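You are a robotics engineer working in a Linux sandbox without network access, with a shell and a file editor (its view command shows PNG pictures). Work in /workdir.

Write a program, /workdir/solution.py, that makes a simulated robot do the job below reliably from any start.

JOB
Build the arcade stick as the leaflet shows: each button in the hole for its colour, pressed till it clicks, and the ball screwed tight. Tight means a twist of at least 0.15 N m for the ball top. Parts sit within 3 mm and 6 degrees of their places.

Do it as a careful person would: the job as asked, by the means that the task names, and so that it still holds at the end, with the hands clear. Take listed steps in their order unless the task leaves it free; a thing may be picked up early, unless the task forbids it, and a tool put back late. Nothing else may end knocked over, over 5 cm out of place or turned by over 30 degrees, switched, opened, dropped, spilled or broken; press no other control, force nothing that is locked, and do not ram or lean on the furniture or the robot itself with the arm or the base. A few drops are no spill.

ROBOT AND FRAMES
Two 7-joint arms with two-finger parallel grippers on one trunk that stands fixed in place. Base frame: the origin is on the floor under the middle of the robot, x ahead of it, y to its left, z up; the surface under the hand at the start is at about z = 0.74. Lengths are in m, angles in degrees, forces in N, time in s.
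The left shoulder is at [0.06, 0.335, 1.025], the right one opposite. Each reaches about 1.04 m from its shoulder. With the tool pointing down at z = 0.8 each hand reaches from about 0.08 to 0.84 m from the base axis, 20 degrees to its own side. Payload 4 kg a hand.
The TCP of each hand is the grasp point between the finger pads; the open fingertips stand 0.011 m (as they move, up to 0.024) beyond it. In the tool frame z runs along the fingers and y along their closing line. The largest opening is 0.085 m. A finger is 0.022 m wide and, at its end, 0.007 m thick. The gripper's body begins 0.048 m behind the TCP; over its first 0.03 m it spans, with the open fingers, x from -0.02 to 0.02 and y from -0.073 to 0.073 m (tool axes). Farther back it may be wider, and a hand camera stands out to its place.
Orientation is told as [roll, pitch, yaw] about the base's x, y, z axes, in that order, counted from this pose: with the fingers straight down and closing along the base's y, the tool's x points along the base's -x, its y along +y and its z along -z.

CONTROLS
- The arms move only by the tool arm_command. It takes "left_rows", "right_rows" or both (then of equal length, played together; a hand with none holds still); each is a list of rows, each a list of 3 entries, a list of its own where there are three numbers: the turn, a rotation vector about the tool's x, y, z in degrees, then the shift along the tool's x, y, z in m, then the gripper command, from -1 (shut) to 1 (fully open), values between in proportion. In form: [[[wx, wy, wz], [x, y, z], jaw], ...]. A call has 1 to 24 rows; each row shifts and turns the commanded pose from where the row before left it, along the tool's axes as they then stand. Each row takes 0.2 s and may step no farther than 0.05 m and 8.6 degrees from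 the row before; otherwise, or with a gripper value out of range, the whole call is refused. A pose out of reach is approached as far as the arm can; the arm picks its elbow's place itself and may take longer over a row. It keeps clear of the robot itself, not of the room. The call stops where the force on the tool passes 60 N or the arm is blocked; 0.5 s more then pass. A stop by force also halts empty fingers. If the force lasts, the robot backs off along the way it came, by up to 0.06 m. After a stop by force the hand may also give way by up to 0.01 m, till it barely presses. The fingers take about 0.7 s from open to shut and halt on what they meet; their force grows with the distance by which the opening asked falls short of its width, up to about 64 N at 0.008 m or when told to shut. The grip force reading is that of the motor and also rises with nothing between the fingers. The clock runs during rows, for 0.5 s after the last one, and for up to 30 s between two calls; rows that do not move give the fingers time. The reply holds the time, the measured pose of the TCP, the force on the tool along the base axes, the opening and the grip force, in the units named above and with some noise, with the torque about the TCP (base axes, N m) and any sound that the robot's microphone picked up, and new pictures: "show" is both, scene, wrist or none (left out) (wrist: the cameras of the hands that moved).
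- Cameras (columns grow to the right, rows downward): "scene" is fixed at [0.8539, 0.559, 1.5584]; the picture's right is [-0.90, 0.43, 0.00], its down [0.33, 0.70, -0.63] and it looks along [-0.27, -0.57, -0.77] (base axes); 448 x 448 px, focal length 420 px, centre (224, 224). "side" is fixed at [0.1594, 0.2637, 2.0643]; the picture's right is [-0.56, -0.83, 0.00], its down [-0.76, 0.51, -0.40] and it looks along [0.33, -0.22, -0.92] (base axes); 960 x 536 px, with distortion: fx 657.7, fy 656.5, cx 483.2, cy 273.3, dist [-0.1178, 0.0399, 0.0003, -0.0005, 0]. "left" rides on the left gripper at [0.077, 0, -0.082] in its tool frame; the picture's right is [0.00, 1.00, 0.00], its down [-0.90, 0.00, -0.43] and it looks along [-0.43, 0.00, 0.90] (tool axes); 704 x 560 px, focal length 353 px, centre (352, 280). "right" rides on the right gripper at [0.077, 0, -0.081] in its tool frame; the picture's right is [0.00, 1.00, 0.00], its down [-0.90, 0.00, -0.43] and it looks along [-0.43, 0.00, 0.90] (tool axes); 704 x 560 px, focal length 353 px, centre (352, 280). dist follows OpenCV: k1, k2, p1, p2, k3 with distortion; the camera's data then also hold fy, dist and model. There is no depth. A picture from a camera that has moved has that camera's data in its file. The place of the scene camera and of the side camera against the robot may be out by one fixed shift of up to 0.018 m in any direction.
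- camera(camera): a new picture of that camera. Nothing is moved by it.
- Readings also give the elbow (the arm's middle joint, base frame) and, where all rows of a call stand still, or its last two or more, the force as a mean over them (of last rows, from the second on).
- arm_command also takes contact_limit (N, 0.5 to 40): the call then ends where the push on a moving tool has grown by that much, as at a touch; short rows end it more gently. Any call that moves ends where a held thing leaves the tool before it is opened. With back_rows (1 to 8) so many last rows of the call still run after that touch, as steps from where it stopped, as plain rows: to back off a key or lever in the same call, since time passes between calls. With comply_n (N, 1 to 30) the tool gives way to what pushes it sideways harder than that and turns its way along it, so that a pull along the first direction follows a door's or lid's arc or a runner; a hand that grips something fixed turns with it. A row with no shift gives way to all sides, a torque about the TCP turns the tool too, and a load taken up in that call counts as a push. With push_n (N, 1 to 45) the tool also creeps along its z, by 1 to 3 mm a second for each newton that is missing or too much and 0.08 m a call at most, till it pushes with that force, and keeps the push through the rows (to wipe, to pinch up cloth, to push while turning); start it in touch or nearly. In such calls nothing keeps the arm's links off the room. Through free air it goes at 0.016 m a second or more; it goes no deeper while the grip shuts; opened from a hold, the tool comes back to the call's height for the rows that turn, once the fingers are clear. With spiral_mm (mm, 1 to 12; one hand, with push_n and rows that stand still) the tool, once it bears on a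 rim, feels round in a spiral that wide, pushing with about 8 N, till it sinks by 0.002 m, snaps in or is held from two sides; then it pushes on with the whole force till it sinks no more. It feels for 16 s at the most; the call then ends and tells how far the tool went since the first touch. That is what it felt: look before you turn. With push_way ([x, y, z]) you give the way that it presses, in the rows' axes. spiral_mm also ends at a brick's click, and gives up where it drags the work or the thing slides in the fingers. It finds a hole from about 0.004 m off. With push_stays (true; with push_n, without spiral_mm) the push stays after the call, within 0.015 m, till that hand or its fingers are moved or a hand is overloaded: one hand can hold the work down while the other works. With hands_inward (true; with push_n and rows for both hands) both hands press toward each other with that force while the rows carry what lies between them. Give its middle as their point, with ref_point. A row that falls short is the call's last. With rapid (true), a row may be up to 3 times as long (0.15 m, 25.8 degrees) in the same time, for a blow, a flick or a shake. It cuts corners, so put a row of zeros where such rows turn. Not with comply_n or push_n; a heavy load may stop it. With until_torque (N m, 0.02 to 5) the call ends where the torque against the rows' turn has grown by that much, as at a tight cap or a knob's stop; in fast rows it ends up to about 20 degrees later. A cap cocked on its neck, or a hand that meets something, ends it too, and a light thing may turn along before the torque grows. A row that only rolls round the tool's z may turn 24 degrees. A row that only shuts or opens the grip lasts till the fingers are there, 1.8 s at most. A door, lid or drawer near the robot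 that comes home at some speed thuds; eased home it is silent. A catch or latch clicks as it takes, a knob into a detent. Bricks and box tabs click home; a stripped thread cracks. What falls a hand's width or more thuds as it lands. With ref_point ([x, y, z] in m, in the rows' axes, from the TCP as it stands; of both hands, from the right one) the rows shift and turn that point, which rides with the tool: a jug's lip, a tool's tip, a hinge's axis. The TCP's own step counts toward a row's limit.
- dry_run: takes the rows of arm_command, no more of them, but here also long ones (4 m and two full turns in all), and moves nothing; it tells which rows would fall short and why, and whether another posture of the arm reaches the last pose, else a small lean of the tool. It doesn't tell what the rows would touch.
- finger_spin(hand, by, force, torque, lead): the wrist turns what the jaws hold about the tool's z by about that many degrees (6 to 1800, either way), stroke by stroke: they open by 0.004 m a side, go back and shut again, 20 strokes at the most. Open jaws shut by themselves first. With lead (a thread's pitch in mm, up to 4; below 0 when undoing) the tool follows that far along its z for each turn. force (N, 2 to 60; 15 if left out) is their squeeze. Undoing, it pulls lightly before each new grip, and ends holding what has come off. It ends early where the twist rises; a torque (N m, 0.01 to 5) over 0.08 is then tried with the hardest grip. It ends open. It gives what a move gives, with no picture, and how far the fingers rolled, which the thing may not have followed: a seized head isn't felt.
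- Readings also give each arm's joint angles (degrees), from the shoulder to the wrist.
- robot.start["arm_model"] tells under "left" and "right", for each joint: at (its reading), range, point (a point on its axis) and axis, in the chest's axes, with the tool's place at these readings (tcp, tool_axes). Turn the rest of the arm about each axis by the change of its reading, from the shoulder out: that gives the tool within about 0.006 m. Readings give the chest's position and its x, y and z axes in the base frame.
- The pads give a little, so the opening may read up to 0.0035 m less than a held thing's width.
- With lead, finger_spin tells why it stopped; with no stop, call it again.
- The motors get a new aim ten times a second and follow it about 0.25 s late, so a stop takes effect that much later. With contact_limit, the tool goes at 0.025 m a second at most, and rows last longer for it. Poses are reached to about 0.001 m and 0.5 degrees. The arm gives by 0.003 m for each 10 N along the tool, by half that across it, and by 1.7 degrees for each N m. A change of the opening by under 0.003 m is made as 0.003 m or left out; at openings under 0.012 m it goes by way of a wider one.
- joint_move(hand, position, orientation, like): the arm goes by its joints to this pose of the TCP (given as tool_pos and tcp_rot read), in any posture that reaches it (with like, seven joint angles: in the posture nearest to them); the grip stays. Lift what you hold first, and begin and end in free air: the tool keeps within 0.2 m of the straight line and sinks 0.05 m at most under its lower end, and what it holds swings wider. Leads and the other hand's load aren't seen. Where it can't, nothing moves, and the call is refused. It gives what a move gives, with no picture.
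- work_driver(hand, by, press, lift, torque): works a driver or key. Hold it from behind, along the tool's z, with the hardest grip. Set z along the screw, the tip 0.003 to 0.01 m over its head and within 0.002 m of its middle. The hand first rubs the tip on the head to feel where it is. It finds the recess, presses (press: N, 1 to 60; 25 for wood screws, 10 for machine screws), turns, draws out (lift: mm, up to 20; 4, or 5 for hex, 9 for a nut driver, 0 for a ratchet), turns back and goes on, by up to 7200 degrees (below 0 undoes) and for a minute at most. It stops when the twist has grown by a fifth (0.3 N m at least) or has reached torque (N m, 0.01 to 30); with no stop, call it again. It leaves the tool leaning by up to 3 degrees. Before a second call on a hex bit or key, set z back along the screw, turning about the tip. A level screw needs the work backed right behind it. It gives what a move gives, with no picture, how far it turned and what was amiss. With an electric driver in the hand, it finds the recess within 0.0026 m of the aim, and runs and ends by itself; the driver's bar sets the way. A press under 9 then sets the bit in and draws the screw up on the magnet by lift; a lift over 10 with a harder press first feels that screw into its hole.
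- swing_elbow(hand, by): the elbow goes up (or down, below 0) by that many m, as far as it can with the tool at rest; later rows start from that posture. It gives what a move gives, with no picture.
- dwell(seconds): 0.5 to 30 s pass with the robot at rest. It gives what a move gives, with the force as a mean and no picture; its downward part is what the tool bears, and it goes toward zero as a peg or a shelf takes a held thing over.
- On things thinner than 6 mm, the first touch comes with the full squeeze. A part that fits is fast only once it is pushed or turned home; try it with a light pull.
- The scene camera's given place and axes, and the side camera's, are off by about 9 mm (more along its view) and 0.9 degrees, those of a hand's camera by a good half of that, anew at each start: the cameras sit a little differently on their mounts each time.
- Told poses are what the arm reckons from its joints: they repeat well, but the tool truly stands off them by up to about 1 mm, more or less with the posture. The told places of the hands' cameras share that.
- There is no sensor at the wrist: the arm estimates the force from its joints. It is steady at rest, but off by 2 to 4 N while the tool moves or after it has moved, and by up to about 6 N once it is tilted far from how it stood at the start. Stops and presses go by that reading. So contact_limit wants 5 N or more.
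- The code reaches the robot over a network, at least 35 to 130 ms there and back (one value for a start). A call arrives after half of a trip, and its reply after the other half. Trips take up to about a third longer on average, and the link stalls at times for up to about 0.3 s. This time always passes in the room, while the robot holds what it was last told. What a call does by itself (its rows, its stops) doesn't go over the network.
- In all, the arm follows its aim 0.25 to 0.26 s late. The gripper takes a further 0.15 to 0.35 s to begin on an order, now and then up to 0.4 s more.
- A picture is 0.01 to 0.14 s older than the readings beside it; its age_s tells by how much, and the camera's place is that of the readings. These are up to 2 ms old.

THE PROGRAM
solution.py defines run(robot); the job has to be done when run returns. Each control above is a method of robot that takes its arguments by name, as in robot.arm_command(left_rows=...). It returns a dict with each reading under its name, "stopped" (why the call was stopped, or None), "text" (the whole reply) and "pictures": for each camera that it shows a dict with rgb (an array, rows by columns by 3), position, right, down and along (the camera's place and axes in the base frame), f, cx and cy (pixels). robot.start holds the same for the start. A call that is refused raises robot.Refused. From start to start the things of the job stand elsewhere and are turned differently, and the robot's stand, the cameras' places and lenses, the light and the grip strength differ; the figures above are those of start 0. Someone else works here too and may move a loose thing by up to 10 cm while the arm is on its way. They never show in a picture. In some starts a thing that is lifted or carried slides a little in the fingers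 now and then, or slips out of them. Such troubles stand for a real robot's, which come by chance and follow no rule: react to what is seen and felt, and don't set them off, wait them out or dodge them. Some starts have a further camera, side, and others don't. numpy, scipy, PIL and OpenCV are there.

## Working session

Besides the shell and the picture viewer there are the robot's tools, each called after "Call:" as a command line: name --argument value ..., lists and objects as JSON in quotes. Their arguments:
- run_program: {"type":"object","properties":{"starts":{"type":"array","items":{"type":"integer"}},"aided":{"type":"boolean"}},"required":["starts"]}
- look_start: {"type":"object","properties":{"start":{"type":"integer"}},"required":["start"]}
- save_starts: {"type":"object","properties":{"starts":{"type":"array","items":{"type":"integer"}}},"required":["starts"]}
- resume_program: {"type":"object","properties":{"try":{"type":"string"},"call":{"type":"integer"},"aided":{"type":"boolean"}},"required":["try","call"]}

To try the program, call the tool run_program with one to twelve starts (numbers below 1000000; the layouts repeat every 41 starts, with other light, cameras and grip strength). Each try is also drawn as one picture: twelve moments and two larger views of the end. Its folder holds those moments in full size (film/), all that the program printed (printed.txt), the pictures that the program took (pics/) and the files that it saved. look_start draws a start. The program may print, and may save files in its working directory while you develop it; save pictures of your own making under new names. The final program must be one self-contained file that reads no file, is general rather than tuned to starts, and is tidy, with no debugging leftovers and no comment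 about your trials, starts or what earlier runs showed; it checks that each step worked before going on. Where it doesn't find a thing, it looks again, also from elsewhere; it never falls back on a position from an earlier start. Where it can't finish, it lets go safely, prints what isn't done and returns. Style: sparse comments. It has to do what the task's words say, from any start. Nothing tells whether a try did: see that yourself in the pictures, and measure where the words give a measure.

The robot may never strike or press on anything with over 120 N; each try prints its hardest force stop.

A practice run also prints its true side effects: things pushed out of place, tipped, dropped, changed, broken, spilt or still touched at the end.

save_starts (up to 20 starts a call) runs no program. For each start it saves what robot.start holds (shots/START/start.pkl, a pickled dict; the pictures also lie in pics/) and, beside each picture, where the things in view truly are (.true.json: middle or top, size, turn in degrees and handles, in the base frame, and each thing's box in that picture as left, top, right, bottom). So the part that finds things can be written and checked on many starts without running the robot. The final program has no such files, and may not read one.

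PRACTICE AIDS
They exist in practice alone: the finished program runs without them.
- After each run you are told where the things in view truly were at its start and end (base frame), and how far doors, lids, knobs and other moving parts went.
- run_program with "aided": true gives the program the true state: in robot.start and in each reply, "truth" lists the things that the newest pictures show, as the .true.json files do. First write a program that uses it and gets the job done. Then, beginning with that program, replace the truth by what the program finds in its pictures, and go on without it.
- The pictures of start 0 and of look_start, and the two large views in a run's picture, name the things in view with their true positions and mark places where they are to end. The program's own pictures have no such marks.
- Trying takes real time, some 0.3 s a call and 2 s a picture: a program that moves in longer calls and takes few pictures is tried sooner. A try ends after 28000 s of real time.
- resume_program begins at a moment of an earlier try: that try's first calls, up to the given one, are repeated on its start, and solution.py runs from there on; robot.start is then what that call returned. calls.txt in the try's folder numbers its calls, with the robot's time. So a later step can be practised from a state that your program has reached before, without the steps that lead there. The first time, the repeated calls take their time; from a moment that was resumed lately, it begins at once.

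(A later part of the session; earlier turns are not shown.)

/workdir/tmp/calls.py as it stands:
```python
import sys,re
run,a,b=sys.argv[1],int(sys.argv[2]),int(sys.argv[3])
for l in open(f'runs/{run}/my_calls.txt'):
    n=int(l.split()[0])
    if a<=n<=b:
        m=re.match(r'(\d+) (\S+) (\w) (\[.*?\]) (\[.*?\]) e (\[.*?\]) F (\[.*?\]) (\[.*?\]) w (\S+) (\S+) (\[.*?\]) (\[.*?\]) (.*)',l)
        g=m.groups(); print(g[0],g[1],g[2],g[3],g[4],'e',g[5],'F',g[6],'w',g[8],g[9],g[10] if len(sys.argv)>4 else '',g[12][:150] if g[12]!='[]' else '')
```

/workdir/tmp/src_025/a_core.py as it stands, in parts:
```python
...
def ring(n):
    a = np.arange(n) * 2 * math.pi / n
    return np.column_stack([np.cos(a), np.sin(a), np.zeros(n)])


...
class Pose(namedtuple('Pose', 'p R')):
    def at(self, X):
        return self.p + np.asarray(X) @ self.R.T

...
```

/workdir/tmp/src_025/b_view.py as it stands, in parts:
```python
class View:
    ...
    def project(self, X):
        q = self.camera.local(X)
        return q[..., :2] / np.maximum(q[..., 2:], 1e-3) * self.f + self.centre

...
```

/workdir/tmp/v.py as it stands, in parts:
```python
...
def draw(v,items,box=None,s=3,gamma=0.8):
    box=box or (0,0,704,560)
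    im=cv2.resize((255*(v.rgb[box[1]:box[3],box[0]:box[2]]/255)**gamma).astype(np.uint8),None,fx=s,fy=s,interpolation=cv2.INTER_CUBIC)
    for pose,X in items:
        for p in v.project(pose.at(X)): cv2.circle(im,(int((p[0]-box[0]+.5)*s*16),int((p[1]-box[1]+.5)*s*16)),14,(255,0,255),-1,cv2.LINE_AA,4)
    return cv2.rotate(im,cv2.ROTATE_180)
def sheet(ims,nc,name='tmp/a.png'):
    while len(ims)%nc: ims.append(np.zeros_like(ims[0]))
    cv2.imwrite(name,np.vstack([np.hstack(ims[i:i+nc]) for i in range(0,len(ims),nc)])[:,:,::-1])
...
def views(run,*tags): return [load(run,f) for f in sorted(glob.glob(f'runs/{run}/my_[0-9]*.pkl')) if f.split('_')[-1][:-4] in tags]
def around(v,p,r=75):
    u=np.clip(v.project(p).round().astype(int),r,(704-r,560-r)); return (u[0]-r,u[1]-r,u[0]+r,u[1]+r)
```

Call:
run_program --starts '[38,67,37,24,22,28,27,11,13,18]'

```text
start 38: the program ran to its end; ended at 628 s after 483 calls; force stops 0; side effects: none; picture: runs/026_start38/film.png
truly, at the start (base frame, m): arcade stick middle [0.646, 0.097, 0.785], turned 6.0 degrees; shaft sleeve middle [0.695, 0.455, 0.757], turned 90.0 degrees; dust washer middle [0.695, 0.395, 0.757], turned 90.0 degrees; arcade button middle [0.681, -0.276, 0.758], turned 74.0 degrees; arcade button middle [0.6, -0.125, 0.758], turned 90.0 degrees; arcade button middle [0.752, -0.113, 0.758], turned -142.0 degrees; arcade button middle [0.6, -0.19, 0.758], turned 90.0 degrees; arcade button middle [0.61, -0.239, 0.758], turned -9.0 degrees; arcade button middle [0.665, -0.19, 0.758], turned 90.0 degrees; arcade button middle [0.665, -0.125, 0.758], turned 90.0 degrees; arcade button middle [0.742, -0.247, 0.758], turned 10.0 degrees; small arcade button middle [0.615, 0.458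, 0.758], turned 90.0 degrees; small arcade button middle [0.626, 0.406, 0.758], turned 172.0 degrees; ball top middle [0.635, 0.34, 0.76], turned 90.0 degrees; lever parts tray middle [0.655, 0.4, 0.75], turned -90.0 degrees; bottom letter boxes door middle [0.597, -0.506, 1.07], turned to 0.0 degrees (shut 0.0, open 105.0)
truly, at the end (base frame, m): arcade stick middle [0.646, 0.097, 0.785], turned 6.0 degrees; shaft sleeve middle [0.56, 0.076, 0.808], turned 47.0 degrees; dust washer middle [0.56, 0.075, 0.796], turned 63.0 degrees; arcade button middle [0.681, -0.276, 0.758], turned 74.0 degrees; arcade button middle [0.6, -0.125, 0.758], turned 90.0 degrees; arcade button middle [0.752, -0.113, 0.758], turned -142.0 degrees; arcade button middle [0.6, -0.19, 0.758], turned 90.0 degrees; arcade button middle [0.61, -0.239, 0.758], turned -9.0 degrees; arcade button middle [0.665, -0.19, 0.758], turned 90.0 degrees; arcade button middle [0.665, -0.125, 0.758], turned 90.0 degrees; arcade button middle [0.742, -0.247, 0.758], turned 10.0 degrees; small arcade button middle [0.521, 0.157, 0.791], turned -170.0 degrees; small arcade button middle [0.633, 0.395, 0.758], turned -158.0 degrees; ball top middle [0.635, 0.34, 0.76], turned 90.0 degrees; bottom letter boxes door middle [0.597, -0.506, 1.07], turned to 0.0 degrees (shut 0.0, open 105.0); network plug middle [0.616, -0.338, 0.746], turned 90.0 degrees
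truly, parts that move: bottom letter boxes door turns from 0 (shut) to 105 (open) degrees: 0 at the start, 0 to 0 on the way, 0 at the end

start 67: the program ran to its end; ended at 494 s after 385 calls; force stops 0; side effects: none; picture: runs/026_start67/film.png
truly, at the start (base frame, m): arcade stick middle [0.759, 0.005, 0.785], turned -80.0 degrees; shaft sleeve middle [0.745, 0.355, 0.757], turned 90.0 degrees; dust washer middle [0.745, 0.295, 0.757], turned 90.0 degrees; arcade button middle [0.745, -0.358, 0.758], turned -23.0 degrees; arcade button middle [0.65, -0.225, 0.758], turned 90.0 degrees; arcade button middle [0.801, -0.218, 0.758], turned -58.0 degrees; arcade button middle [0.65, -0.29, 0.758], turned 90.0 degrees; arcade button middle [0.65, -0.355, 0.758], turned 90.0 degrees; arcade button middle [0.715, -0.29, 0.758], turned 90.0 degrees; arcade button middle [0.715, -0.225, 0.758], turned 90.0 degrees; arcade button middle [0.78, -0.29, 0.758], turned 90.0 degrees; small arcade button middle [0.665, 0.358, 0.758], turned 90.0 degrees; small arcade button middle [0.714, 0.229, 0.758], turned 102.0 degrees; ball top middle [0.662, 0.243, 0.76], turned -88.0 degrees; lever parts tray middle [0.705, 0.3, 0.75], turned -90.0 degrees; button tray middle [0.715, -0.29, 0.744], turned -90.0 degrees
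truly, at the end (base frame, m): arcade stick middle [0.759, 0.005, 0.785], turned -80.0 degrees; shaft sleeve middle [0.733, 0.09, 0.808], turned 49.0 degrees; dust washer middle [0.733, 0.089, 0.796], turned 71.0 degrees; arcade button middle [0.745, -0.358, 0.758], turned -23.0 degrees; arcade button middle [0.65, -0.225, 0.758], turned 90.0 degrees; arcade button middle [0.801, -0.218, 0.758], turned -58.0 degrees; arcade button middle [0.65, -0.29, 0.758], turned 90.0 degrees; arcade button middle [0.65, -0.355, 0.758], turned 90.0 degrees; arcade button middle [0.715, -0.29, 0.758], turned 90.0 degrees; arcade button middle [0.715, -0.225, 0.758], turned 90.0 degrees; arcade button middle [0.78, -0.29, 0.758], turned 90.0 degrees; small arcade button middle [0.813, 0.133, 0.791], turned 141.0 degrees; small arcade button middle [0.715, 0.228, 0.758], turned 101.0 degrees; ball top middle [0.663, 0.241, 0.76], turned -90.0 degrees; bottom letter boxes door middle [0.647, -0.606, 1.07], turned to 0.0 degrees (shut 0.0, open 105.0); network plug middle [0.666, -0.438, 0.746], turned 90.0 degrees
truly, parts that move: bottom letter boxes door turns from 0 (shut) to 105 (open) degrees: 0 at the start, 0 to 0 on the way, 0 at the end

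start 37: the program ran to its end; ended at 583 s after 446 calls; force stops 0; side effects: none; picture: runs/026_start37/film.png
truly, at the start (base frame, m): arcade stick middle [0.679, 0.059, 0.785], turned -97.0 degrees; shaft sleeve middle [0.691, 0.411, 0.757], turned 92.0 degrees; dust washer middle [0.694, 0.351, 0.757], turned 92.0 degrees; arcade button middle [0.665, -0.305, 0.758], turned 90.0 degrees; arcade button middle [0.6, -0.175, 0.758], turned 90.0 degrees; arcade button middle [0.73, -0.3, 0.758], turned -144.0 degrees; arcade button middle [0.684, -0.192, 0.758], turned 94.0 degrees; arcade button middle [0.6, -0.305, 0.758], turned 90.0 degrees; arcade button middle [0.621, -0.245, 0.758], turned -172.0 degrees; arcade button middle [0.741, -0.192, 0.758], turned 93.0 degrees; arcade button middle [0.73, -0.24, 0.758], turned 90.0 degrees; small arcade button middle [0.611, 0.411, 0.758], turned 92.0 degrees; small arcade button middle [0.62, 0.326, 0.758], turned 44.0 degrees; ball top middle [0.685, 0.276, 0.76], turned -169.0 degrees; lever parts tray middle [0.653, 0.354, 0.75], turned -88.0 degrees; bottom letter boxes door middle [0.597, -0.556, 1.07], turned to 0.0 degrees (shut 0.0, open 105.0)
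truly, at the end (base frame, m): arcade stick middle [0.679, 0.059, 0.785], turned -97.0 degrees; shaft sleeve middle [0.678, 0.148, 0.808], turned 58.0 degrees; dust washer middle [0.678, 0.148, 0.796], turned 74.0 degrees; arcade button middle [0.665, -0.305, 0.758], turned 90.0 degrees; arcade button middle [0.6, -0.175, 0.758], turned 90.0 degrees; arcade button middle [0.73, -0.3, 0.758], turned -144.0 degrees; arcade button middle [0.684, -0.192, 0.758], turned 94.0 degrees; arcade button middle [0.6, -0.305, 0.758], turned 90.0 degrees; arcade button middle [0.621, -0.245, 0.758], turned -172.0 degrees; arcade button middle [0.741, -0.192, 0.758], turned 93.0 degrees; arcade button middle [0.73, -0.24, 0.758], turned 90.0 degrees; small arcade button middle [0.767, 0.167, 0.791], turned -77.0 degrees; small arcade button middle [0.62, 0.326, 0.758], turned 44.0 degrees; ball top middle [0.686, 0.274, 0.76], turned -167.0 degrees; bottom letter boxes door middle [0.597, -0.556, 1.07], turned to 0.0 degrees (shut 0.0, open 105.0); network plug middle [0.616, -0.388, 0.746], turned 90.0 degrees
truly, parts that move: bottom letter boxes door turns from 0 (shut) to 105 (open) degrees: 0 at the start, 0 to 0 on the way, 0 at the end
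The white small button in hole 9: it is no longer where it was.

start 24: the program ran to its end; ended at 654 s after 502 calls; force stops 0; side effects: none; picture: runs/026_start24/film.png
truly, at the start (base frame, m): arcade stick middle [0.687, 0.015, 0.785], turned -87.0 degrees; shaft sleeve middle [0.72, 0.354, 0.757], turned 94.0 degrees; dust washer middle [0.724, 0.294, 0.757], turned 94.0 degrees; arcade button middle [0.665, -0.355, 0.758], turned 90.0 degrees; arcade button middle [0.656, -0.213, 0.758], turned 86.0 degrees; arcade button middle [0.731, -0.342, 0.758], turned 94.0 degrees; arcade button middle [0.598, -0.257, 0.758], turned 4.0 degrees; arcade button middle [0.6, -0.355, 0.758], turned 90.0 degrees; arcade button middle [0.665, -0.29, 0.758], turned 90.0 degrees; arcade button middle [0.726, -0.216, 0.758], turned 146.0 degrees; arcade button middle [0.744, -0.286, 0.758], turned -51.0 degrees; small arcade button middle [0.64, 0.351, 0.758], turned 94.0 degrees; small arcade button middle [0.727, 0.241, 0.758], turned -137.0 degrees; ball top middle [0.649, 0.301, 0.76], turned -24.0 degrees; bottom letter boxes door middle [0.597, -0.606, 1.07], turned to 0.0 degrees (shut 0.0, open 105.0); button tray middle [0.665, -0.29, 0.744], turned -90.0 degrees
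truly, at the end (base frame, m): arcade stick middle [0.687, 0.015, 0.785], turned -87.0 degrees; shaft sleeve middle [0.67, 0.101, 0.808], turned 57.0 degrees; dust washer middle [0.67, 0.101, 0.796], turned 121.0 degrees; arcade button middle [0.665, -0.355, 0.758], turned 90.0 degrees; arcade button middle [0.656, -0.213, 0.758], turned 86.0 degrees; arcade button middle [0.731, -0.342, 0.758], turned 94.0 degrees; arcade button middle [0.598, -0.257, 0.758], turned 4.0 degrees; arcade button middle [0.6, -0.355, 0.758], turned 90.0 degrees; arcade button middle [0.665, -0.29, 0.758], turned 90.0 degrees; arcade button middle [0.726, -0.216, 0.758], turned 146.0 degrees; arcade button middle [0.744, -0.286, 0.758], turned -51.0 degrees; small arcade button middle [0.754, 0.137, 0.791], turned 77.0 degrees; small arcade button middle [0.741, 0.224, 0.758], turned -98.0 degrees; ball top middle [0.651, 0.306, 0.76], turned -26.0 degrees; bottom letter boxes door middle [0.597, -0.606, 1.07], turned to 0.0 degrees (shut 0.0, open 105.0); network plug middle [0.616, -0.438, 0.746], turned 90.0 degrees
truly, parts that move: bottom letter boxes door turns from 0 (shut) to 105 (open) degrees: 0 at the start, 0 to 0 on the way, 0 at the end
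The white small button in hole 9: it is no longer where it was.
The white small button in hole 9: the left arm was stopped: stopped in row 4 (left hand): the held thing left the tool; the commanded pose is now the measured one.
The black dust washer: it is not between the fingers.
The black dust washer: the fingers met something.
The black dust washer: the fingers met something.
The black dust washer: the fingers met something.
The black dust washer: it is not between the fingers.
The black dust washer: it is no longer where it was.
The black dust washer: it is not between the fingers.
The black dust washer: the right arm was stopped: stopped in row 4 (right hand): the held thing left the tool; the commanded pose is now the measured one.
The black dust washer: the right arm was stopped: stopped in row 1 (right hand): the held thing left the tool; the commanded pose is now the measured one.

start 22: the program ran to its end; ended at 1041 s after 791 calls; force stops 0; side effects: none; picture: runs/026_start22/film.png
truly, at the start (base frame, m): arcade stick middle [0.652, 0.121, 0.785], turned -8.0 degrees; shaft sleeve middle [0.67, 0.459, 0.757], turned 94.0 degrees; dust washer middle [0.674, 0.399, 0.757], turned 94.0 degrees; arcade button middle [0.665, -0.255, 0.758], turned 90.0 degrees; arcade button middle [0.6, -0.125, 0.758], turned 90.0 degrees; arcade button middle [0.736, -0.141, 0.758], turned 175.0 degrees; arcade button middle [0.725, -0.264, 0.758], turned -18.0 degrees; arcade button middle [0.6, -0.255, 0.758], turned 90.0 degrees; arcade button middle [0.601, -0.204, 0.758], turned -90.0 degrees; arcade button middle [0.665, -0.125, 0.758], turned 90.0 degrees; arcade button middle [0.748, -0.199, 0.758], turned -41.0 degrees; small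 arcade button middle [0.59, 0.456, 0.758], turned 94.0 degrees; small arcade button middle [0.691, 0.337, 0.758], turned 133.0 degrees; ball top middle [0.627, 0.317, 0.76], turned 58.0 degrees; bottom letter boxes door middle [0.597, -0.506, 1.07], turned to 0.0 degrees (shut 0.0, open 105.0); lever parts tray middle [0.634, 0.401, 0.75], turned -86.0 degrees
truly, at the end (base frame, m): arcade stick middle [0.653, 0.121, 0.785], turned -8.0 degrees; shaft sleeve middle [0.563, 0.122, 0.808], turned 26.0 degrees; dust washer middle [0.563, 0.122, 0.796], turned 69.0 degrees; arcade button middle [0.665, -0.255, 0.758], turned 90.0 degrees; arcade button middle [0.6, -0.125, 0.758], turned 90.0 degrees; arcade button middle [0.736, -0.141, 0.758], turned 175.0 degrees; arcade button middle [0.725, -0.264, 0.758], turned -18.0 degrees; arcade button middle [0.6, -0.255, 0.758], turned 90.0 degrees; arcade button middle [0.601, -0.204, 0.758], turned -90.0 degrees; arcade button middle [0.665, -0.125, 0.758], turned 90.0 degrees; arcade button middle [0.748, -0.199, 0.758], turned -41.0 degrees; small arcade button middle [0.491, 0.693, 0.753], turned 18.0 degrees; small arcade button middle [0.691, 0.337, 0.758], turned 133.0 degrees; ball top middle [0.627, 0.317, 0.76], turned 58.0 degrees; bottom letter boxes door middle [0.597, -0.506, 1.07], turned to 0.0 degrees (shut 0.0, open 105.0); network plug middle [0.616, -0.382, 0.746], turned 90.0 degrees
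truly, parts that move: bottom letter boxes door turns from 0 (shut) to 105 (open) degrees: 0 at the start, 0 to 0 on the way, 0 at the end
The white small button in hole 9: it was not found within reach.
The white small button in hole 9: it was not found within reach.
The white small button in hole 9: it was not found within reach.
The white small button in hole 9: it is no longer where it was.
The white small button in hole 9: it was not found within reach.
The white small button in hole 9: it is no longer where it was.
The white small button in hole 9: it was not found within reach.
The white small button in hole 9: it was not found within reach.
The white small button in hole 9: it was not found within reach.

start 28: the program ran to its end; ended at 501 s after 394 calls; force stops 0; side effects: none; picture: runs/026_start28/film.png
truly, at the start (base frame, m): arcade stick middle [0.675, 0.067, 0.785], turned -88.0 degrees; shaft sleeve middle [0.745, 0.405, 0.757], turned 90.0 degrees; dust washer middle [0.745, 0.345, 0.757], turned 90.0 degrees; arcade button middle [0.748, -0.316, 0.758], turned -27.0 degrees; arcade button middle [0.659, -0.159, 0.758], turned -139.0 degrees; arcade button middle [0.78, -0.175, 0.758], turned 90.0 degrees; arcade button middle [0.65, -0.24, 0.758], turned 90.0 degrees; arcade button middle [0.653, -0.314, 0.758], turned -91.0 degrees; arcade button middle [0.715, -0.24, 0.758], turned 90.0 degrees; arcade button middle [0.715, -0.175, 0.758], turned 90.0 degrees; arcade button middle [0.774, -0.262, 0.758], turned 77.0 degrees; small arcade button middle [0.665, 0.408, 0.758], turned 90.0 degrees; small arcade button middle [0.682, 0.322, 0.758], turned 163.0 degrees; ball top middle [0.741, 0.268, 0.76],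 turned -115.0 degrees; bottom letter boxes door middle [0.647, -0.556, 1.07], turned to 0.0 degrees (shut 0.0, open 105.0); network plug middle [0.666, -0.388, 0.746], turned 90.0 degrees
truly, at the end (base frame, m): arcade stick middle [0.675, 0.067, 0.785], turned -88.0 degrees; shaft sleeve middle [0.66, 0.155, 0.808], turned 54.0 degrees; dust washer middle [0.659, 0.154, 0.796], turned 76.0 degrees; arcade button middle [0.748, -0.316, 0.758], turned -27.0 degrees; arcade button middle [0.659, -0.159, 0.758], turned -139.0 degrees; arcade button middle [0.78, -0.175, 0.758], turned 90.0 degrees; arcade button middle [0.65, -0.24, 0.758], turned 90.0 degrees; arcade button middle [0.653, -0.314, 0.758], turned -91.0 degrees; arcade button middle [0.715, -0.24, 0.758], turned 90.0 degrees; arcade button middle [0.715, -0.175, 0.758], turned 90.0 degrees; arcade button middle [0.774, -0.262, 0.758], turned 77.0 degrees; small arcade button middle [0.744, 0.188, 0.791], turned -6.0 degrees; small arcade button middle [0.679, 0.303, 0.758], turned -139.0 degrees; ball top middle [0.741, 0.266, 0.76], turned -115.0 degrees; bottom letter boxes door middle [0.647, -0.556, 1.07], turned to 0.0 degrees (shut 0.0, open 105.0); network plug middle [0.666, -0.388, 0.746], turned 90.0 degrees
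truly, parts that move: bottom letter boxes door turns from 0 (shut) to 105 (open) degrees: 0 at the start, 0 to 0 on the way, 0 at the end
The white small button in hole 9: the hand met something.

start 27: the program ran to its end; ended at 552 s after 417 calls; force stops 0; side effects: none; picture: runs/026_start27/film.png
truly, at the start (base frame, m): arcade stick middle [0.608, 0.11, 0.785], turned 178.0 degrees; shaft sleeve middle [0.645, 0.455, 0.757], turned 90.0 degrees; dust washer middle [0.645, 0.395, 0.757], turned 90.0 degrees; arcade button middle [0.692, -0.264, 0.758], turned 41.0 degrees; arcade button middle [0.561, -0.109, 0.758], turned 63.0 degrees; arcade button middle [0.68, -0.125, 0.758], turned 90.0 degrees; arcade button middle [0.55, -0.19, 0.758], turned 90.0 degrees; arcade button middle [0.55, -0.255, 0.758], turned 90.0 degrees; arcade button middle [0.629, -0.256, 0.758], turned -161.0 degrees; arcade button middle [0.633, -0.109, 0.758], turned -88.0 degrees; arcade button middle [0.68, -0.19, 0.758], turned 90.0 degrees; small arcade button middle [0.565, 0.458, 0.758], turned 90.0 degrees; small arcade button middle [0.565, 0.402, 0.758], turned 90.0 degrees; ball top middle [0.658, 0.321, 0.76], turned -50.0 degrees; bottom letter boxes door middle [0.547, -0.506, 1.07], turned to 0.0 degrees (shut 0.0, open 105.0); button tray middle [0.615, -0.19, 0.744], turned -90.0 degrees
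truly, at the end (base frame, m): arcade stick middle [0.608, 0.11, 0.785], turned 178.0 degrees; shaft sleeve middle [0.696, 0.119, 0.808], turned 52.0 degrees; dust washer middle [0.695, 0.119, 0.796], turned 73.0 degrees; arcade button middle [0.692, -0.264, 0.758], turned 41.0 degrees; arcade button middle [0.561, -0.109, 0.758], turned 63.0 degrees; arcade button middle [0.68, -0.125, 0.758], turned 90.0 degrees; arcade button middle [0.55, -0.19, 0.758], turned 90.0 degrees; arcade button middle [0.55, -0.255, 0.758], turned 90.0 degrees; arcade button middle [0.629, -0.256, 0.758], turned -161.0 degrees; arcade button middle [0.633, -0.109, 0.758], turned -88.0 degrees; arcade button middle [0.68, -0.19, 0.758], turned 90.0 degrees; small arcade button middle [0.724, 0.033, 0.791], turned -157.0 degrees; small arcade button middle [0.557, 0.381, 0.758], turned 65.0 degrees; ball top middle [0.659, 0.32, 0.76], turned -51.0 degrees; bottom letter boxes door middle [0.547, -0.506, 1.07], turned to 0.0 degrees (shut 0.0, open 105.0); network plug middle [0.566, -0.382, 0.746], turned 90.0 degrees
truly, parts that move: bottom letter boxes door turns from 0 (shut) to 105 (open) degrees: 0 at the start, 0 to 0 on the way, 0 at the end
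The white small button in hole 9: the left arm was stopped: stopped in row 4 (left hand): the held thing left the tool; the commanded pose is now the measured one.

start 11: the program ran to its end; ended at 554 s after 426 calls; force stops 0; side effects: none; picture: runs/026_start11/film.png
truly, at the start (base frame, m): arcade stick middle [0.718, 0.061, 0.785], turned 99.0 degrees; shaft sleeve middle [0.695, 0.405, 0.757], turned 90.0 degrees; dust washer middle [0.695, 0.345, 0.757], turned 90.0 degrees; arcade button middle [0.659, -0.314, 0.758], turned 180.0 degrees; arcade button middle [0.603, -0.155, 0.758], turned 26.0 degrees; arcade button middle [0.719, -0.232, 0.758], turned 165.0 degrees; arcade button middle [0.608, -0.223, 0.758], turned -51.0 degrees; arcade button middle [0.6, -0.305, 0.758], turned 90.0 degrees; arcade button middle [0.665, -0.24, 0.758], turned 90.0 degrees; arcade button middle [0.665, -0.175, 0.758], turned 90.0 degrees; arcade button middle [0.721, -0.308, 0.758], turned 52.0 degrees; small arcade button middle [0.615, 0.408, 0.758], turned 90.0 degrees; small arcade button middle [0.615, 0.352, 0.758], turned 90.0 degrees; ball top middle [0.7, 0.282, 0.76], turned -123.0 degrees; bottom letter boxes door middle [0.597, -0.556, 1.07], turned to 0.0 degrees (shut 0.0, open 105.0); network plug middle [0.616, -0.388, 0.746], turned 90.0 degrees
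truly, at the end (base frame, m): arcade stick middle [0.718, 0.061, 0.785], turned 99.0 degrees; shaft sleeve middle [0.744, -0.023, 0.808], turned 71.0 degrees; dust washer middle [0.744, -0.023, 0.796], turned 64.0 degrees; arcade button middle [0.659, -0.314, 0.758], turned 180.0 degrees; arcade button middle [0.603, -0.155, 0.758], turned 26.0 degrees; arcade button middle [0.719, -0.232, 0.758], turned 165.0 degrees; arcade button middle [0.608, -0.223, 0.758], turned -51.0 degrees; arcade button middle [0.6, -0.305, 0.758], turned 90.0 degrees; arcade button middle [0.665, -0.24, 0.758], turned 90.0 degrees; arcade button middle [0.665, -0.175, 0.758], turned 90.0 degrees; arcade button middle [0.721, -0.308, 0.758], turned 52.0 degrees; small arcade button middle [0.664, -0.067, 0.791], turned 104.0 degrees; small arcade button middle [0.616, 0.356, 0.758], turned 90.0 degrees; ball top middle [0.7, 0.282, 0.76], turned -123.0 degrees; bottom letter boxes door middle [0.597, -0.556, 1.07], turned to 0.0 degrees (shut 0.0, open 105.0); network plug middle [0.616, -0.388, 0.746], turned 90.0 degrees
truly, parts that move: bottom letter boxes door turns from 0 (shut) to 105 (open) degrees: 0 at the start, 0 to 0 on the way, 0 at the end

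start 13: the program ran to its end; ended at 485 s after 406 calls; force stops 0; side effects: none; picture: runs/026_start13/film.png
truly, at the start (base frame, m): arcade stick middle [0.651, 0.043, 0.785], turned 165.0 degrees; shaft sleeve middle [0.706, 0.408, 0.757], turned 90.0 degrees; dust washer middle [0.706, 0.348, 0.757], turned 90.0 degrees; arcade button middle [0.741, -0.313, 0.758], turned 176.0 degrees; arcade button middle [0.66, -0.293, 0.758], turned -54.0 degrees; arcade button middle [0.717, -0.17, 0.758], turned 0.0 degrees; arcade button middle [0.6, -0.24, 0.758], turned 90.0 degrees; arcade button middle [0.6, -0.305, 0.758], turned 90.0 degrees; arcade button middle [0.665, -0.24, 0.758], turned 90.0 degrees; arcade button middle [0.665, -0.175, 0.758], turned 90.0 degrees; arcade button middle [0.735, -0.254, 0.758], turned -126.0 degrees; small arcade button middle [0.626, 0.411, 0.758], turned 90.0 degrees; small arcade button middle [0.626, 0.355, 0.758], turned 90.0 degrees; ball top middle [0.678, 0.284, 0.76], turned 176.0 degrees; button tray middle [0.665, -0.24, 0.744], turned -90.0 degrees; network plug middle [0.616, -0.388, 0.746], turned 90.0 degrees
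truly, at the end (base frame, m): arcade stick middle [0.651, 0.043, 0.785], turned 165.0 degrees; shaft sleeve middle [0.739, 0.033, 0.808], turned 79.0 degrees; dust washer middle [0.739, 0.033, 0.796], turned 69.0 degrees; arcade button middle [0.741, -0.313, 0.758], turned 176.0 degrees; arcade button middle [0.66, -0.293, 0.758], turned -54.0 degrees; arcade button middle [0.717, -0.17, 0.758], turned 0.0 degrees; arcade button middle [0.6, -0.24, 0.758], turned 90.0 degrees; arcade button middle [0.6, -0.305, 0.758], turned 90.0 degrees; arcade button middle [0.665, -0.24, 0.758], turned 90.0 degrees; arcade button middle [0.665, -0.175, 0.758], turned 90.0 degrees; arcade button middle [0.735, -0.254, 0.758], turned -126.0 degrees; small arcade button middle [0.747, -0.058, 0.791], turned -127.0 degrees; small arcade button middle [0.626, 0.355, 0.758], turned 90.0 degrees; ball top middle [0.679, 0.285, 0.76], turned 176.0 degrees; bottom letter boxes door middle [0.597, -0.556, 1.07], turned to 0.0 degrees (shut 0.0, open 105.0); network plug middle [0.616, -0.388, 0.746], turned 90.0 degrees
truly, parts that move: bottom letter boxes door turns from 0 (shut) to 105 (open) degrees: 0 at the start, 0 to 0 on the way, 0 at the end

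start 18: the program ran to its end; ended at 487 s after 367 calls; force stops 0; side effects: none; picture: runs/026_start18/film.png
truly, at the start (base frame, m): arcade stick middle [0.638, 0.067, 0.785], turned 162.0 degrees; shaft sleeve middle [0.695, 0.405, 0.757], turned 90.0 degrees; dust washer middle [0.695, 0.345, 0.757], turned 90.0 degrees; arcade button middle [0.698, -0.314, 0.758], turned -17.0 degrees; arcade button middle [0.6, -0.175, 0.758], turned 90.0 degrees; arcade button middle [0.73, -0.175, 0.758], turned 90.0 degrees; arcade button middle [0.6, -0.24, 0.758], turned 90.0 degrees; arcade button middle [0.6, -0.305, 0.758], turned 90.0 degrees; arcade button middle [0.665, -0.24, 0.758], turned 90.0 degrees; arcade button middle [0.665, -0.175, 0.758], turned 90.0 degrees; arcade button middle [0.721, -0.249, 0.758], turned -5.0 degrees; small arcade button middle [0.615, 0.408, 0.758], turned 90.0 degrees; small arcade button middle [0.712, 0.267, 0.758], turned 83.0 degrees; ball top middle [0.622, 0.265, 0.761], turned -180.0 degrees; bottom letter boxes door middle [0.597, -0.556, 1.07], turned to 0.0 degrees (shut 0.0, open 105.0); network plug middle [0.616, -0.388, 0.746], turned 90.0 degrees
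truly, at the end (base frame, m): arcade stick middle [0.638, 0.067, 0.785], turned 162.0 degrees; shaft sleeve middle [0.726, 0.05, 0.808], turned 92.0 degrees; dust washer middle [0.725, 0.05, 0.796], turned 69.0 degrees; arcade button middle [0.698, -0.314, 0.758], turned -17.0 degrees; arcade button middle [0.6, -0.175, 0.758], turned 90.0 degrees; arcade button middle [0.73, -0.175, 0.758], turned 90.0 degrees; arcade button middle [0.6, -0.24, 0.758], turned 90.0 degrees; arcade button middle [0.6, -0.305, 0.758], turned 90.0 degrees; arcade button middle [0.665, -0.24, 0.758], turned 90.0 degrees; arcade button middle [0.665, -0.175, 0.758], turned 90.0 degrees; arcade button middle [0.721, -0.249, 0.758], turned -5.0 degrees; small arcade button middle [0.727, -0.041, 0.791], turned -4.0 degrees; small arcade button middle [0.713, 0.266, 0.758], turned 82.0 degrees; ball top middle [0.622, 0.265, 0.761], turned -180.0 degrees; bottom letter boxes door middle [0.597, -0.556, 1.07], turned to 0.0 degrees (shut 0.0, open 105.0); network plug middle [0.616, -0.388, 0.746], turned 90.0 degrees
truly, parts that move: bottom letter boxes door turns from 0 (shut) to 105 (open) degrees: 0 at the start, 0 to 0 on the way, 0 at the end
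The white small button in hole 9: it is no longer where it was.
The white small button in hole 9: the left arm was stopped: stopped in row 4 (left hand): the held thing left the tool; the commanded pose is now the measured one.
```

```bash
cd /workdir; for s in 38 67 37 22 28 27 11 13 18; do echo "$s: $(awk '/STEP black dust/{p=1} p' runs/026_start$s/my_log.txt | awk '/spoil/{gsub(/[\[\]]/," "); printf "(%.1f %.1f %.1f)", $2+$6,$3+$7,$4} /rests at/{printf "r%s ",$3} /lowered/{printf "%s ", substr($2,1,1)} /REPEAT/{printf "| "}')"; done; awk '/STEP black dust/{p=1} p' runs/026_start24/my_log.txt | grep -v -e '^ look' -e hidden -e near -e track | cut -c1-130 | head -70
```

```text
38: (0.0 0.0 0.0)T | (-0.9 0.4 0.4)T | (-0.1 -0.3 -0.2)T | (-0.1 0.0 -0.6)T | (0.0 0.0 0.0)T 
67: (0.0 0.0 -0.0)T | (0.3 -0.4 0.2)T | (-0.9 -0.3 0.3)T | (0.1 -0.7 0.4)r5 (-0.6 -0.7 0.4)T | (0.0 0.0 0.0)T 
37: (0.0 0.0 0.0)T | (0.1 0.5 0.1)T | (-0.7 -0.6 0.2)T | (-0.1 0.1 0.2)T | (0.0 0.0 0.0)T 
22: (0.0 0.0 -0.0)T | (0.5 -0.6 0.2)T | (-0.8 0.1 0.6)F (-1.5 0.1 0.6)r6 (-0.1 0.1 0.6)T | (0.1 -0.4 -0.4)T | (0.0 0.0 0.0)T 
28: (0.0 0.0 -0.0)T | (-0.5 0.6 0.2)T | (0.9 -0.4 0.2)T | (0.6 -0.1 0.1)T | (0.0 0.0 0.0)T 
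27: (0.0 0.0 0.0)T | (-0.7 0.1 -0.6)T | (-0.1 0.5 0.5)r6 (-0.8 0.5 0.5)T | (-0.1 0.3 -0.4)T | (0.0 0.0 0.0)T 
11: (0.0 0.0 -0.0)T | (0.5 -0.1 -0.3)r6 (-0.2 -0.1 -0.3)T | (-0.7 0.2 0.5)r5 (-1.4 0.2 0.5)T | (0.8 0.5 0.6)T | (0.0 0.0 0.0)T 
13: (0.0 0.0 0.0)T | (-0.1 0.0 -0.3)T | (-0.2 0.6 -0.5)T | (0.6 -0.3 0.4)r4 (-0.1 -0.3 0.4)r4 (1.2 -0.3 0.4)r4 (0.4 0.5 0.4)T | (0.0 0.0 0.0)r4 (-0.7 0.0 0.0)T 
18: (0.0 0.0 -0.0)T | (-0.0 0.4 0.3)T | (0.9 0.1 0.5)r6 (0.2 0.1 0.5)T | (-0.8 -0.1 -0.3)T | (0.0 0.0 0.0)T 
STEP black dust washer t 345.40 call 260 look 62
  seen bal/red(0.650,0.302)1.69 dus/bla(0.691,0.278)1.36 sma/ora(0.740,0.220)1.34
  plan 0.20 tilt 0 yaw 14.86 w 37.70 -0.85
  both [  6.59   0.92 -11.11] [0.6976 0.2792 0.7459] 0.98
  grip 31.20 0.00 [0.7, -0.5, 2.3]
TROUBLE it is not between the fingers
STEP black dust washer t 366.40 call 276 look 65
  seen bal/red(0.650,0.303)1.66 dus/bla(0.692,0.278)1.39 sma/ora(0.740,0.220)1.31
  plan 1.10 tilt 0 yaw 104.85 w 37.70 -0.85
  both [  7.13   0.61 -11.19] [0.6986 0.2786 0.7458] 0.80
TROUBLE the fingers met something
STEP black dust washer t 381.90 call 288 look 68
  seen bal/red(0.650,0.303)1.69 dus/bla(0.691,0.278)1.34 sma/ora(0.740,0.220)1.23
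  plan 1.35 tilt 0 yaw 129.83 w 37.70 -0.85
  both [11.07 -2.45 -5.63] [0.7023 0.2755 0.7514] 0.39
TROUBLE the fingers met something
STEP black dust washer t 400.10 call 300 look 71
  seen bal/red(0.650,0.303)1.57 dus/bla(0.691,0.278)1.38 sma/ora(0.740,0.220)1.37
  plan 1.60 tilt 0 yaw 154.84 w 37.70 -0.85
  both [11.30 -1.16 -5.55] [0.7026 0.2769 0.7514] 0.42
TROUBLE the fingers met something
STEP black dust washer t 419.20 call 312 look 74
  seen bal/red(0.651,0.302)1.65 dus/bla(0.692,0.278)1.41 sma/ora(0.740,0.220)1.31
  plan 3.08 tilt 24 yaw 14.82 w 37.70 -0.85
  both [-5.28 -3.01  0.33] [0.6866 0.2747 0.7573] 0.28
  grip 32.40 0.20 [2.7, -0.7, -1.9]
TROUBLE it is not between the fingers
STEP black dust washer t 440.00 call 327 look 77
  seen bal/red(0.651,0.301)1.65 dus/bla(0.692,0.278)1.34 sma/ora(0.741,0.220)1.20
  plan 6.14 tilt 24 yaw 109.82 w 37.70 -0.85
TROUBLE it is no longer where it was
STEP black dust washer t 451.80 call 336 look 80
  seen bal/red(0.651,0.301)1.61 sma/ora(0.740,0.220)1.34 dus/bla(0.692,0.278)1.34
  seen bal/red(0.651,0.302)1.98 dus/bla(0.690,0.275)1.44 sma/ora(0.741,0.220)1.33
  seen bal/red(0.651,0.301)1.93 sma/ora(0.741,0.220)1.37 dus/bla(0.692,0.282)1.33
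  seen bal/red(0.651,0.302)2.00 sma/ora(0.742,0.219)1.38 dus/bla(0.697,0.279)1.36
  fresh [0.7090 0.2811 0.7530] [0.6882 0.2805 0.7530] [0.28 0.25]
  examined [(array([0.7 , 0.28, 0.74]), 0, 28)] 1.95
  seen bal/red(0.651,0.302)1.63 sma/ora(0.741,0.220)1.41
  plan 17.17 tilt 0 yaw 39.98 w 37.70 -0.85
  both [ 0.16 -0.17  0.17] [0.6992 0.2788 0.7449] 0.98
  grip 31.20 0.40 [1.1, -2.8, 2.4]
TROUBLE it is not between the fingers
calib [0.6854 0.0144 0.7950] -86.39 1.00 [-3.19 -0.44  8.21] [ 0.5277 -0.4428  0.7421] [-0.00 -0.66 -0.02] 1.00
STEP black dust washer t 530.30 call 399 look 98
  seen but/gre(0.599,-0.355)1.37 but/yel(0.743,-0.286)1.36 but/yel(0.656,-0.212)1.32 but/red(0.598,-0.257)1.25 but/red(0.665,-0.29
  seen but/yel(0.743,-0.286)1.37 but/yel(0.656,-0.213)1.34 but/blu(0.725,-0.216)1.30 but/blu(0.665,-0.355)1.28 but/gre(0.600,-0.35
  seen but/yel(0.655,-0.212)1.35 but/blu(0.665,-0.354)1.32 but/yel(0.742,-0.286)1.30 but/blu(0.724,-0.216)1.27 but/red(0.598,-0.25
  seen but/yel(0.744,-0.286)1.44 but/gre(0.731,-0.342)1.43 but/blu(0.664,-0.356)1.36 but/blu(0.726,-0.215)1.33 but/yel(0.655,-0.21
  examined [(array([0.7 , 0.28, 0.74]), 0, 19)] 1.99
  seen 
  plan 34.58 tilt 40 yaw 23.79 w 37.70 15.68
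  both [-0.02 -0.40  0.42] [0.6980 0.2763 0.7444] 0.79
  grip 36.70 25.30 [-0.8, 2.4, 6.5]
TROUBLE the right arm was stopped: stopped in row 4 (right hand): the held thing left the tool; the commanded pose is now the meas
STEP black dust washer t 572.30 call 431 look 107
  examined [(array([0.7 , 0.28, 0.74]), 0, 23)] 1.98
  seen bal/red(0.650,0.299)1.91 sma/ora(0.740,0.217)1.34 sma/ora(0.989,0.609)0.97
  plan 66.90 tilt 40 yaw 13.98 w 37.70 15.68
  both [ 0.14 -0.46  0.49] [0.6962 0.2784 0.7444] 0.79
  grip 36.00 19.90 [0.3, 0.3, 5.8]
  held [0.01 0.26 0.49] [0.00 0.84] 1.20 1.20
  held [0.02 0.06 0.23] [0.02 0.11] 1.21 1.21
  spoil [ 0.00 -0.00  0.00] shift [0.00 0.00 0.00]
  lowered True 1.58 [-1.80  1.60  0.30]
  held [ 0.02  0.12 -0.31] [-0.01  1.42] 1.13 1.13
  in lowest 2.00 foot 1.71 [-1.70  1.70  0.40] [ 0.88 -0.02]
REPEAT
  held [-0.06  0.05  1.66] [-0.01 -0.44] 0.99 1.27
  held [-0.01  0.18 -0.53] [ 0.01 -0.09] 1.28 1.28
```

```bash
cd /workdir; grep -n 'w 0.031[0-9] 0\.\|w 0.036[07] \(25.3\|19.9\)' runs/026_start24/my_calls.txt | cut -d: -f2 | cut -d' ' -f1 | tr '\n' ' '; echo; for c in 275 $(grep 'w 0.0312 0.4' runs/026_start24/my_calls.txt | cut -d' ' -f1 | tail -1) $(grep 'w 0.0367 25.3' runs/026_start24/my_calls.txt | cut -d' ' -f1 | head -1); do python tmp/calls.py 026_start24 $((c-3)) $((c+2)) | cut -c1-200; echo; done;  cat > tmp/t30.py <<'E'
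exec(open('tmp/v.py').read())
ims=[]
run='026_start24'
for v in views(run,'pre','low'):
    if v.n>85 and v.tool.p[2]<0.87 and len(ims)<4:
        print(v.n,v.call,v.tool.p); ims.append(draw(v,[],around(v,v.tool.at([0,0,0.03]),140),1.3))
sheet(ims,4)
E
python tmp/t30.py
```

```text
273 370 429 431 
272 360.2 l [0.6961, 0.2781, 0.7652] [0.0, 0.2, 15.0] e [-0.34 -0.06  0.32] F [0.1, -1.2, -0.6] w 0.0463 0.1  
273 361.6 l [0.6974, 0.2779, 0.7688] [0.0, 0.0, 14.5] e [ 0.97 -0.27  3.92] F [0.7, -0.5, 2.3] w 0.0312 0.0  
274 363.4 l [0.6973, 0.2779, 0.7688] [0.0, 0.2, 14.5] e [ 0.87 -0.27  3.92] F [1.5, -1.4, -3.8] w 0.0463 0.0  
275 364.8 l [0.6973, 0.2781, 0.7886] [0.0, 0.1, 14.5] e [ 0.87 -0.07 -0.28] F [1.7, -1.9, -2.5] w 0.0463 0.0  
276 366.4 l [0.696, 0.2788, 0.8835] [0.0, 0.2, 14.6] e [-0.43  0.63  0.42] F [0.2, -0.6, -3.8] w 0.0463 0.0  
277 367.5 l [0.6186, 0.2769, 0.9341] [-0.1, -0.3, 14.5] e [-0.51  0.37  0.03] F [2.6, -1.8, -2.7] w 0.0852 0.1  

368 490.4 l [0.6984, 0.2776, 0.7921] [0.2, -0.1, 39.9] e [-0.06  0.27  0.25] F [1.7, -0.7, -2.0] w 0.0463 0.1  
369 492.2 l [0.6988, 0.2774, 0.7651] [0.2, -0.1, 39.9] e [0.34 0.07 0.25] F [1.2, -2.8, -1.6] w 0.0463 0.5  
370 493.6 l [0.6995, 0.2771, 0.7689] [0.0, -0.3, 39.9] e [ 1.04 -0.23  4.05] F [1.1, -2.8, 2.4] w 0.0312 0.4  
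371 495.2 l [0.6992, 0.2771, 0.7689] [0.0, -0.3, 39.9] e [ 0.74 -0.23  4.05] F [1.0, -2.9, -3.1] w 0.0463 0.1  
372 496.6 l [0.6984, 0.2774, 0.7891] [0.0, 0.3, 39.9] e [-0.06  0.07  0.23] F [1.4, -1.7, -3.8] w 0.0463 0.1  

427 566.7 r [0.6913, 0.2745, 0.7935] [-0.2, -40.1, 23.8] e [0.2  0.53 0.5 ] F [-3.8, 0.6, 1.9] w 0.0463 0.0  
428 568.5 r [0.6915, 0.2745, 0.7677] [0.0, -40.2, 23.8] e [0.48 0.56 1.66] F [-1.8, 1.5, 5.6] w 0.0463 0.3  
429 569.9 r [0.6908, 0.2745, 0.7683] [0.3, -40.0, 23.7] e [-0.22  0.56  2.26] F [-0.8, 2.4, 6.5] w 0.0367 25.3  
430 571.2 r [0.6906, 0.2743, 0.7904] [0.3, -39.9, 23.6] e [-0.39  0.38  0.36] F [-3.7, -0.2, 1.4] w 0.0367 25.7  
431 572.3 r [0.6904, 0.2745, 0.8444] [0.2, -40.0, 23.8] e [ -0.56   0.59 -38.55] F [-2.1, 0.5, 1.9] w 0.0317 0.0  ['stopped in row 4 (right hand): the held thing left the tool; the commanded pose is n

89 367 [0.7  0.28 0.79]
106 426 [0.69 0.27 0.8 ]
111 447 [0.69 0.28 0.8 ]
113 458 [0.65 0.1  0.86]
```

View /workdir/tmp/a.png

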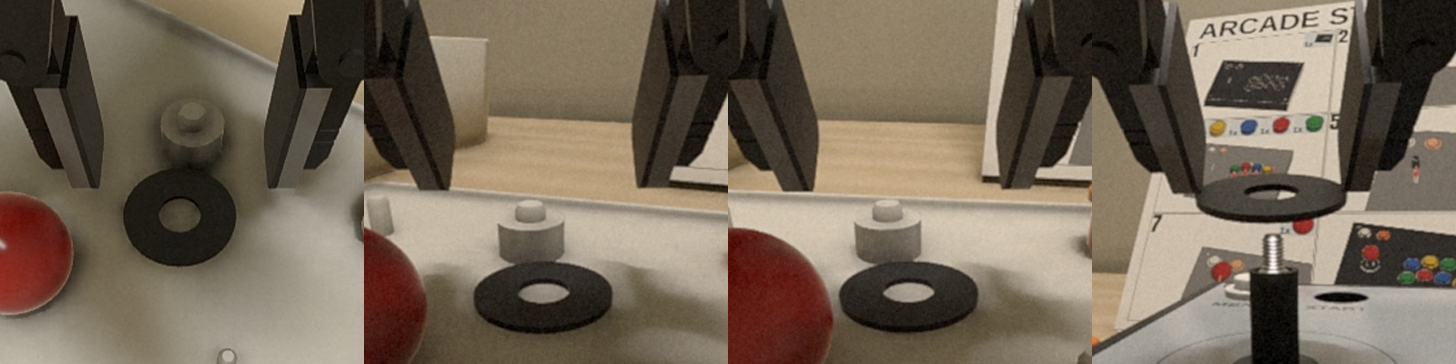

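```bash
cd /workdir; for d in runs/0*; do [ -f $d/my_log.txt ] || continue; awk -v d=$d '/^STEP/{s=$2" "$3} /^  grip/{n++} /left the tool/{printf "%s lift %d (%s) | ", d, n, s; f=1} END{if(f) print " of " n}' $d/my_log.txt; done; echo; for d in runs/0*; do [ -f $d/my_log.txt ] || continue; n=$(grep -c '^  grip' $d/my_log.txt); [ $n -ge 11 ] && echo -n "${d#runs/}:$n "; done; echo; echo; for d in runs/02[15]* runs/016*; do awk -v d=$d '/^STEP/{s=$2" "$3} /^  held/{gsub(/[\[\]]/," "); if (($4>1.6||$4<-1.6||$6>4.5||$6<-4.5)) printf "%s %s z%.1f r%.1f | ", substr(d,6), s, $4, $6}' $d/my_log.txt; done
```

```text
runs/016_start18 lift 1 (white small) |  of 1
runs/017_start7 lift 11 () |  of 13
runs/021_start15 lift 1 (white small) |  of 15
runs/024_start27 lift 11 (orange small) |  of 11
runs/025_start67 lift 1 (white small) |  of 1
runs/026_start18 lift 4 (white small) |  of 8
runs/026_start24 lift 3 (white small) | runs/026_start24 lift 11 (black dust) | runs/026_start24 lift 12 (black dust) |  of 12
runs/026_start27 lift 4 (white small) |  of 10

008_start0:13 014_start1:13 014_start2:13 014_start4:13 014_start5:14 014_start6:12 014_start8:14 016_start10:12 016_start13:11 016_start14:13 016_start16:13 016_start17:14 016_start19:13 016_start20:13 016_start9:13 017_start15:12 017_start3:13 017_start7:13 021_start10:12 021_start13:13 021_start15:15 021_start18:14 023_start23:12 023_start32:11 024_start26:14 024_start27:11 024_start30:11 025_start34:13 025_start35:13 025_start36:13 025_start37:13 025_start38:14 025_start39:13 025_start43:13 025_start52:13 025_start53:13 025_start69:13 025_start70:13 026_start24:12 

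021_start13 white small z-2.1 r-0.5 | 021_start13 black dust z3.6 r13.1 | 021_start13 red ball z-1.7 r14.3 | 021_start18 white small z-1.7 r-0.2 | 021_start18 red ball z-3.8 r-7.2 | 025_start38 black dust z4.4 r23.4 | 025_start38 black dust z1.9 r22.3 | 
```

```bash
cd /workdir; grep -n 'DROP\|TROUBLE' runs/026_start22/my_log.txt | head -5; cat > tmp/t30.py <<'E'
exec(open('tmp/v.py').read())
ims=[]
run='026_start22'
V=views(run,'overview')
L=[v for v in V if v.hand=='left']
for v in L[-4:-2]:
    print(v.n,v.tool.p,v.project(np.array([0.491,0.693,0.753]))); ims.append(draw(v,[(Pose(np.array([0.491,0.693,0.753]),np.eye(3)),ring(30)*0.03)],None,1))
sheet(ims,2)
E
python tmp/t30.py
```

```text
24:DROP 0.13 [0.5809 0.4247 0.8855] [' thud']
57:DROP 0.00 [0.5860 0.4551 0.8835] [' thud']
87:TROUBLE it was not found within reach
121:TROUBLE it was not found within reach
155:TROUBLE it was not found within reach
144 [0.69 0.22 1.02] [1005.6   39.1]
154 [0.44 0.22 1.02] [780.77 273.75]
```

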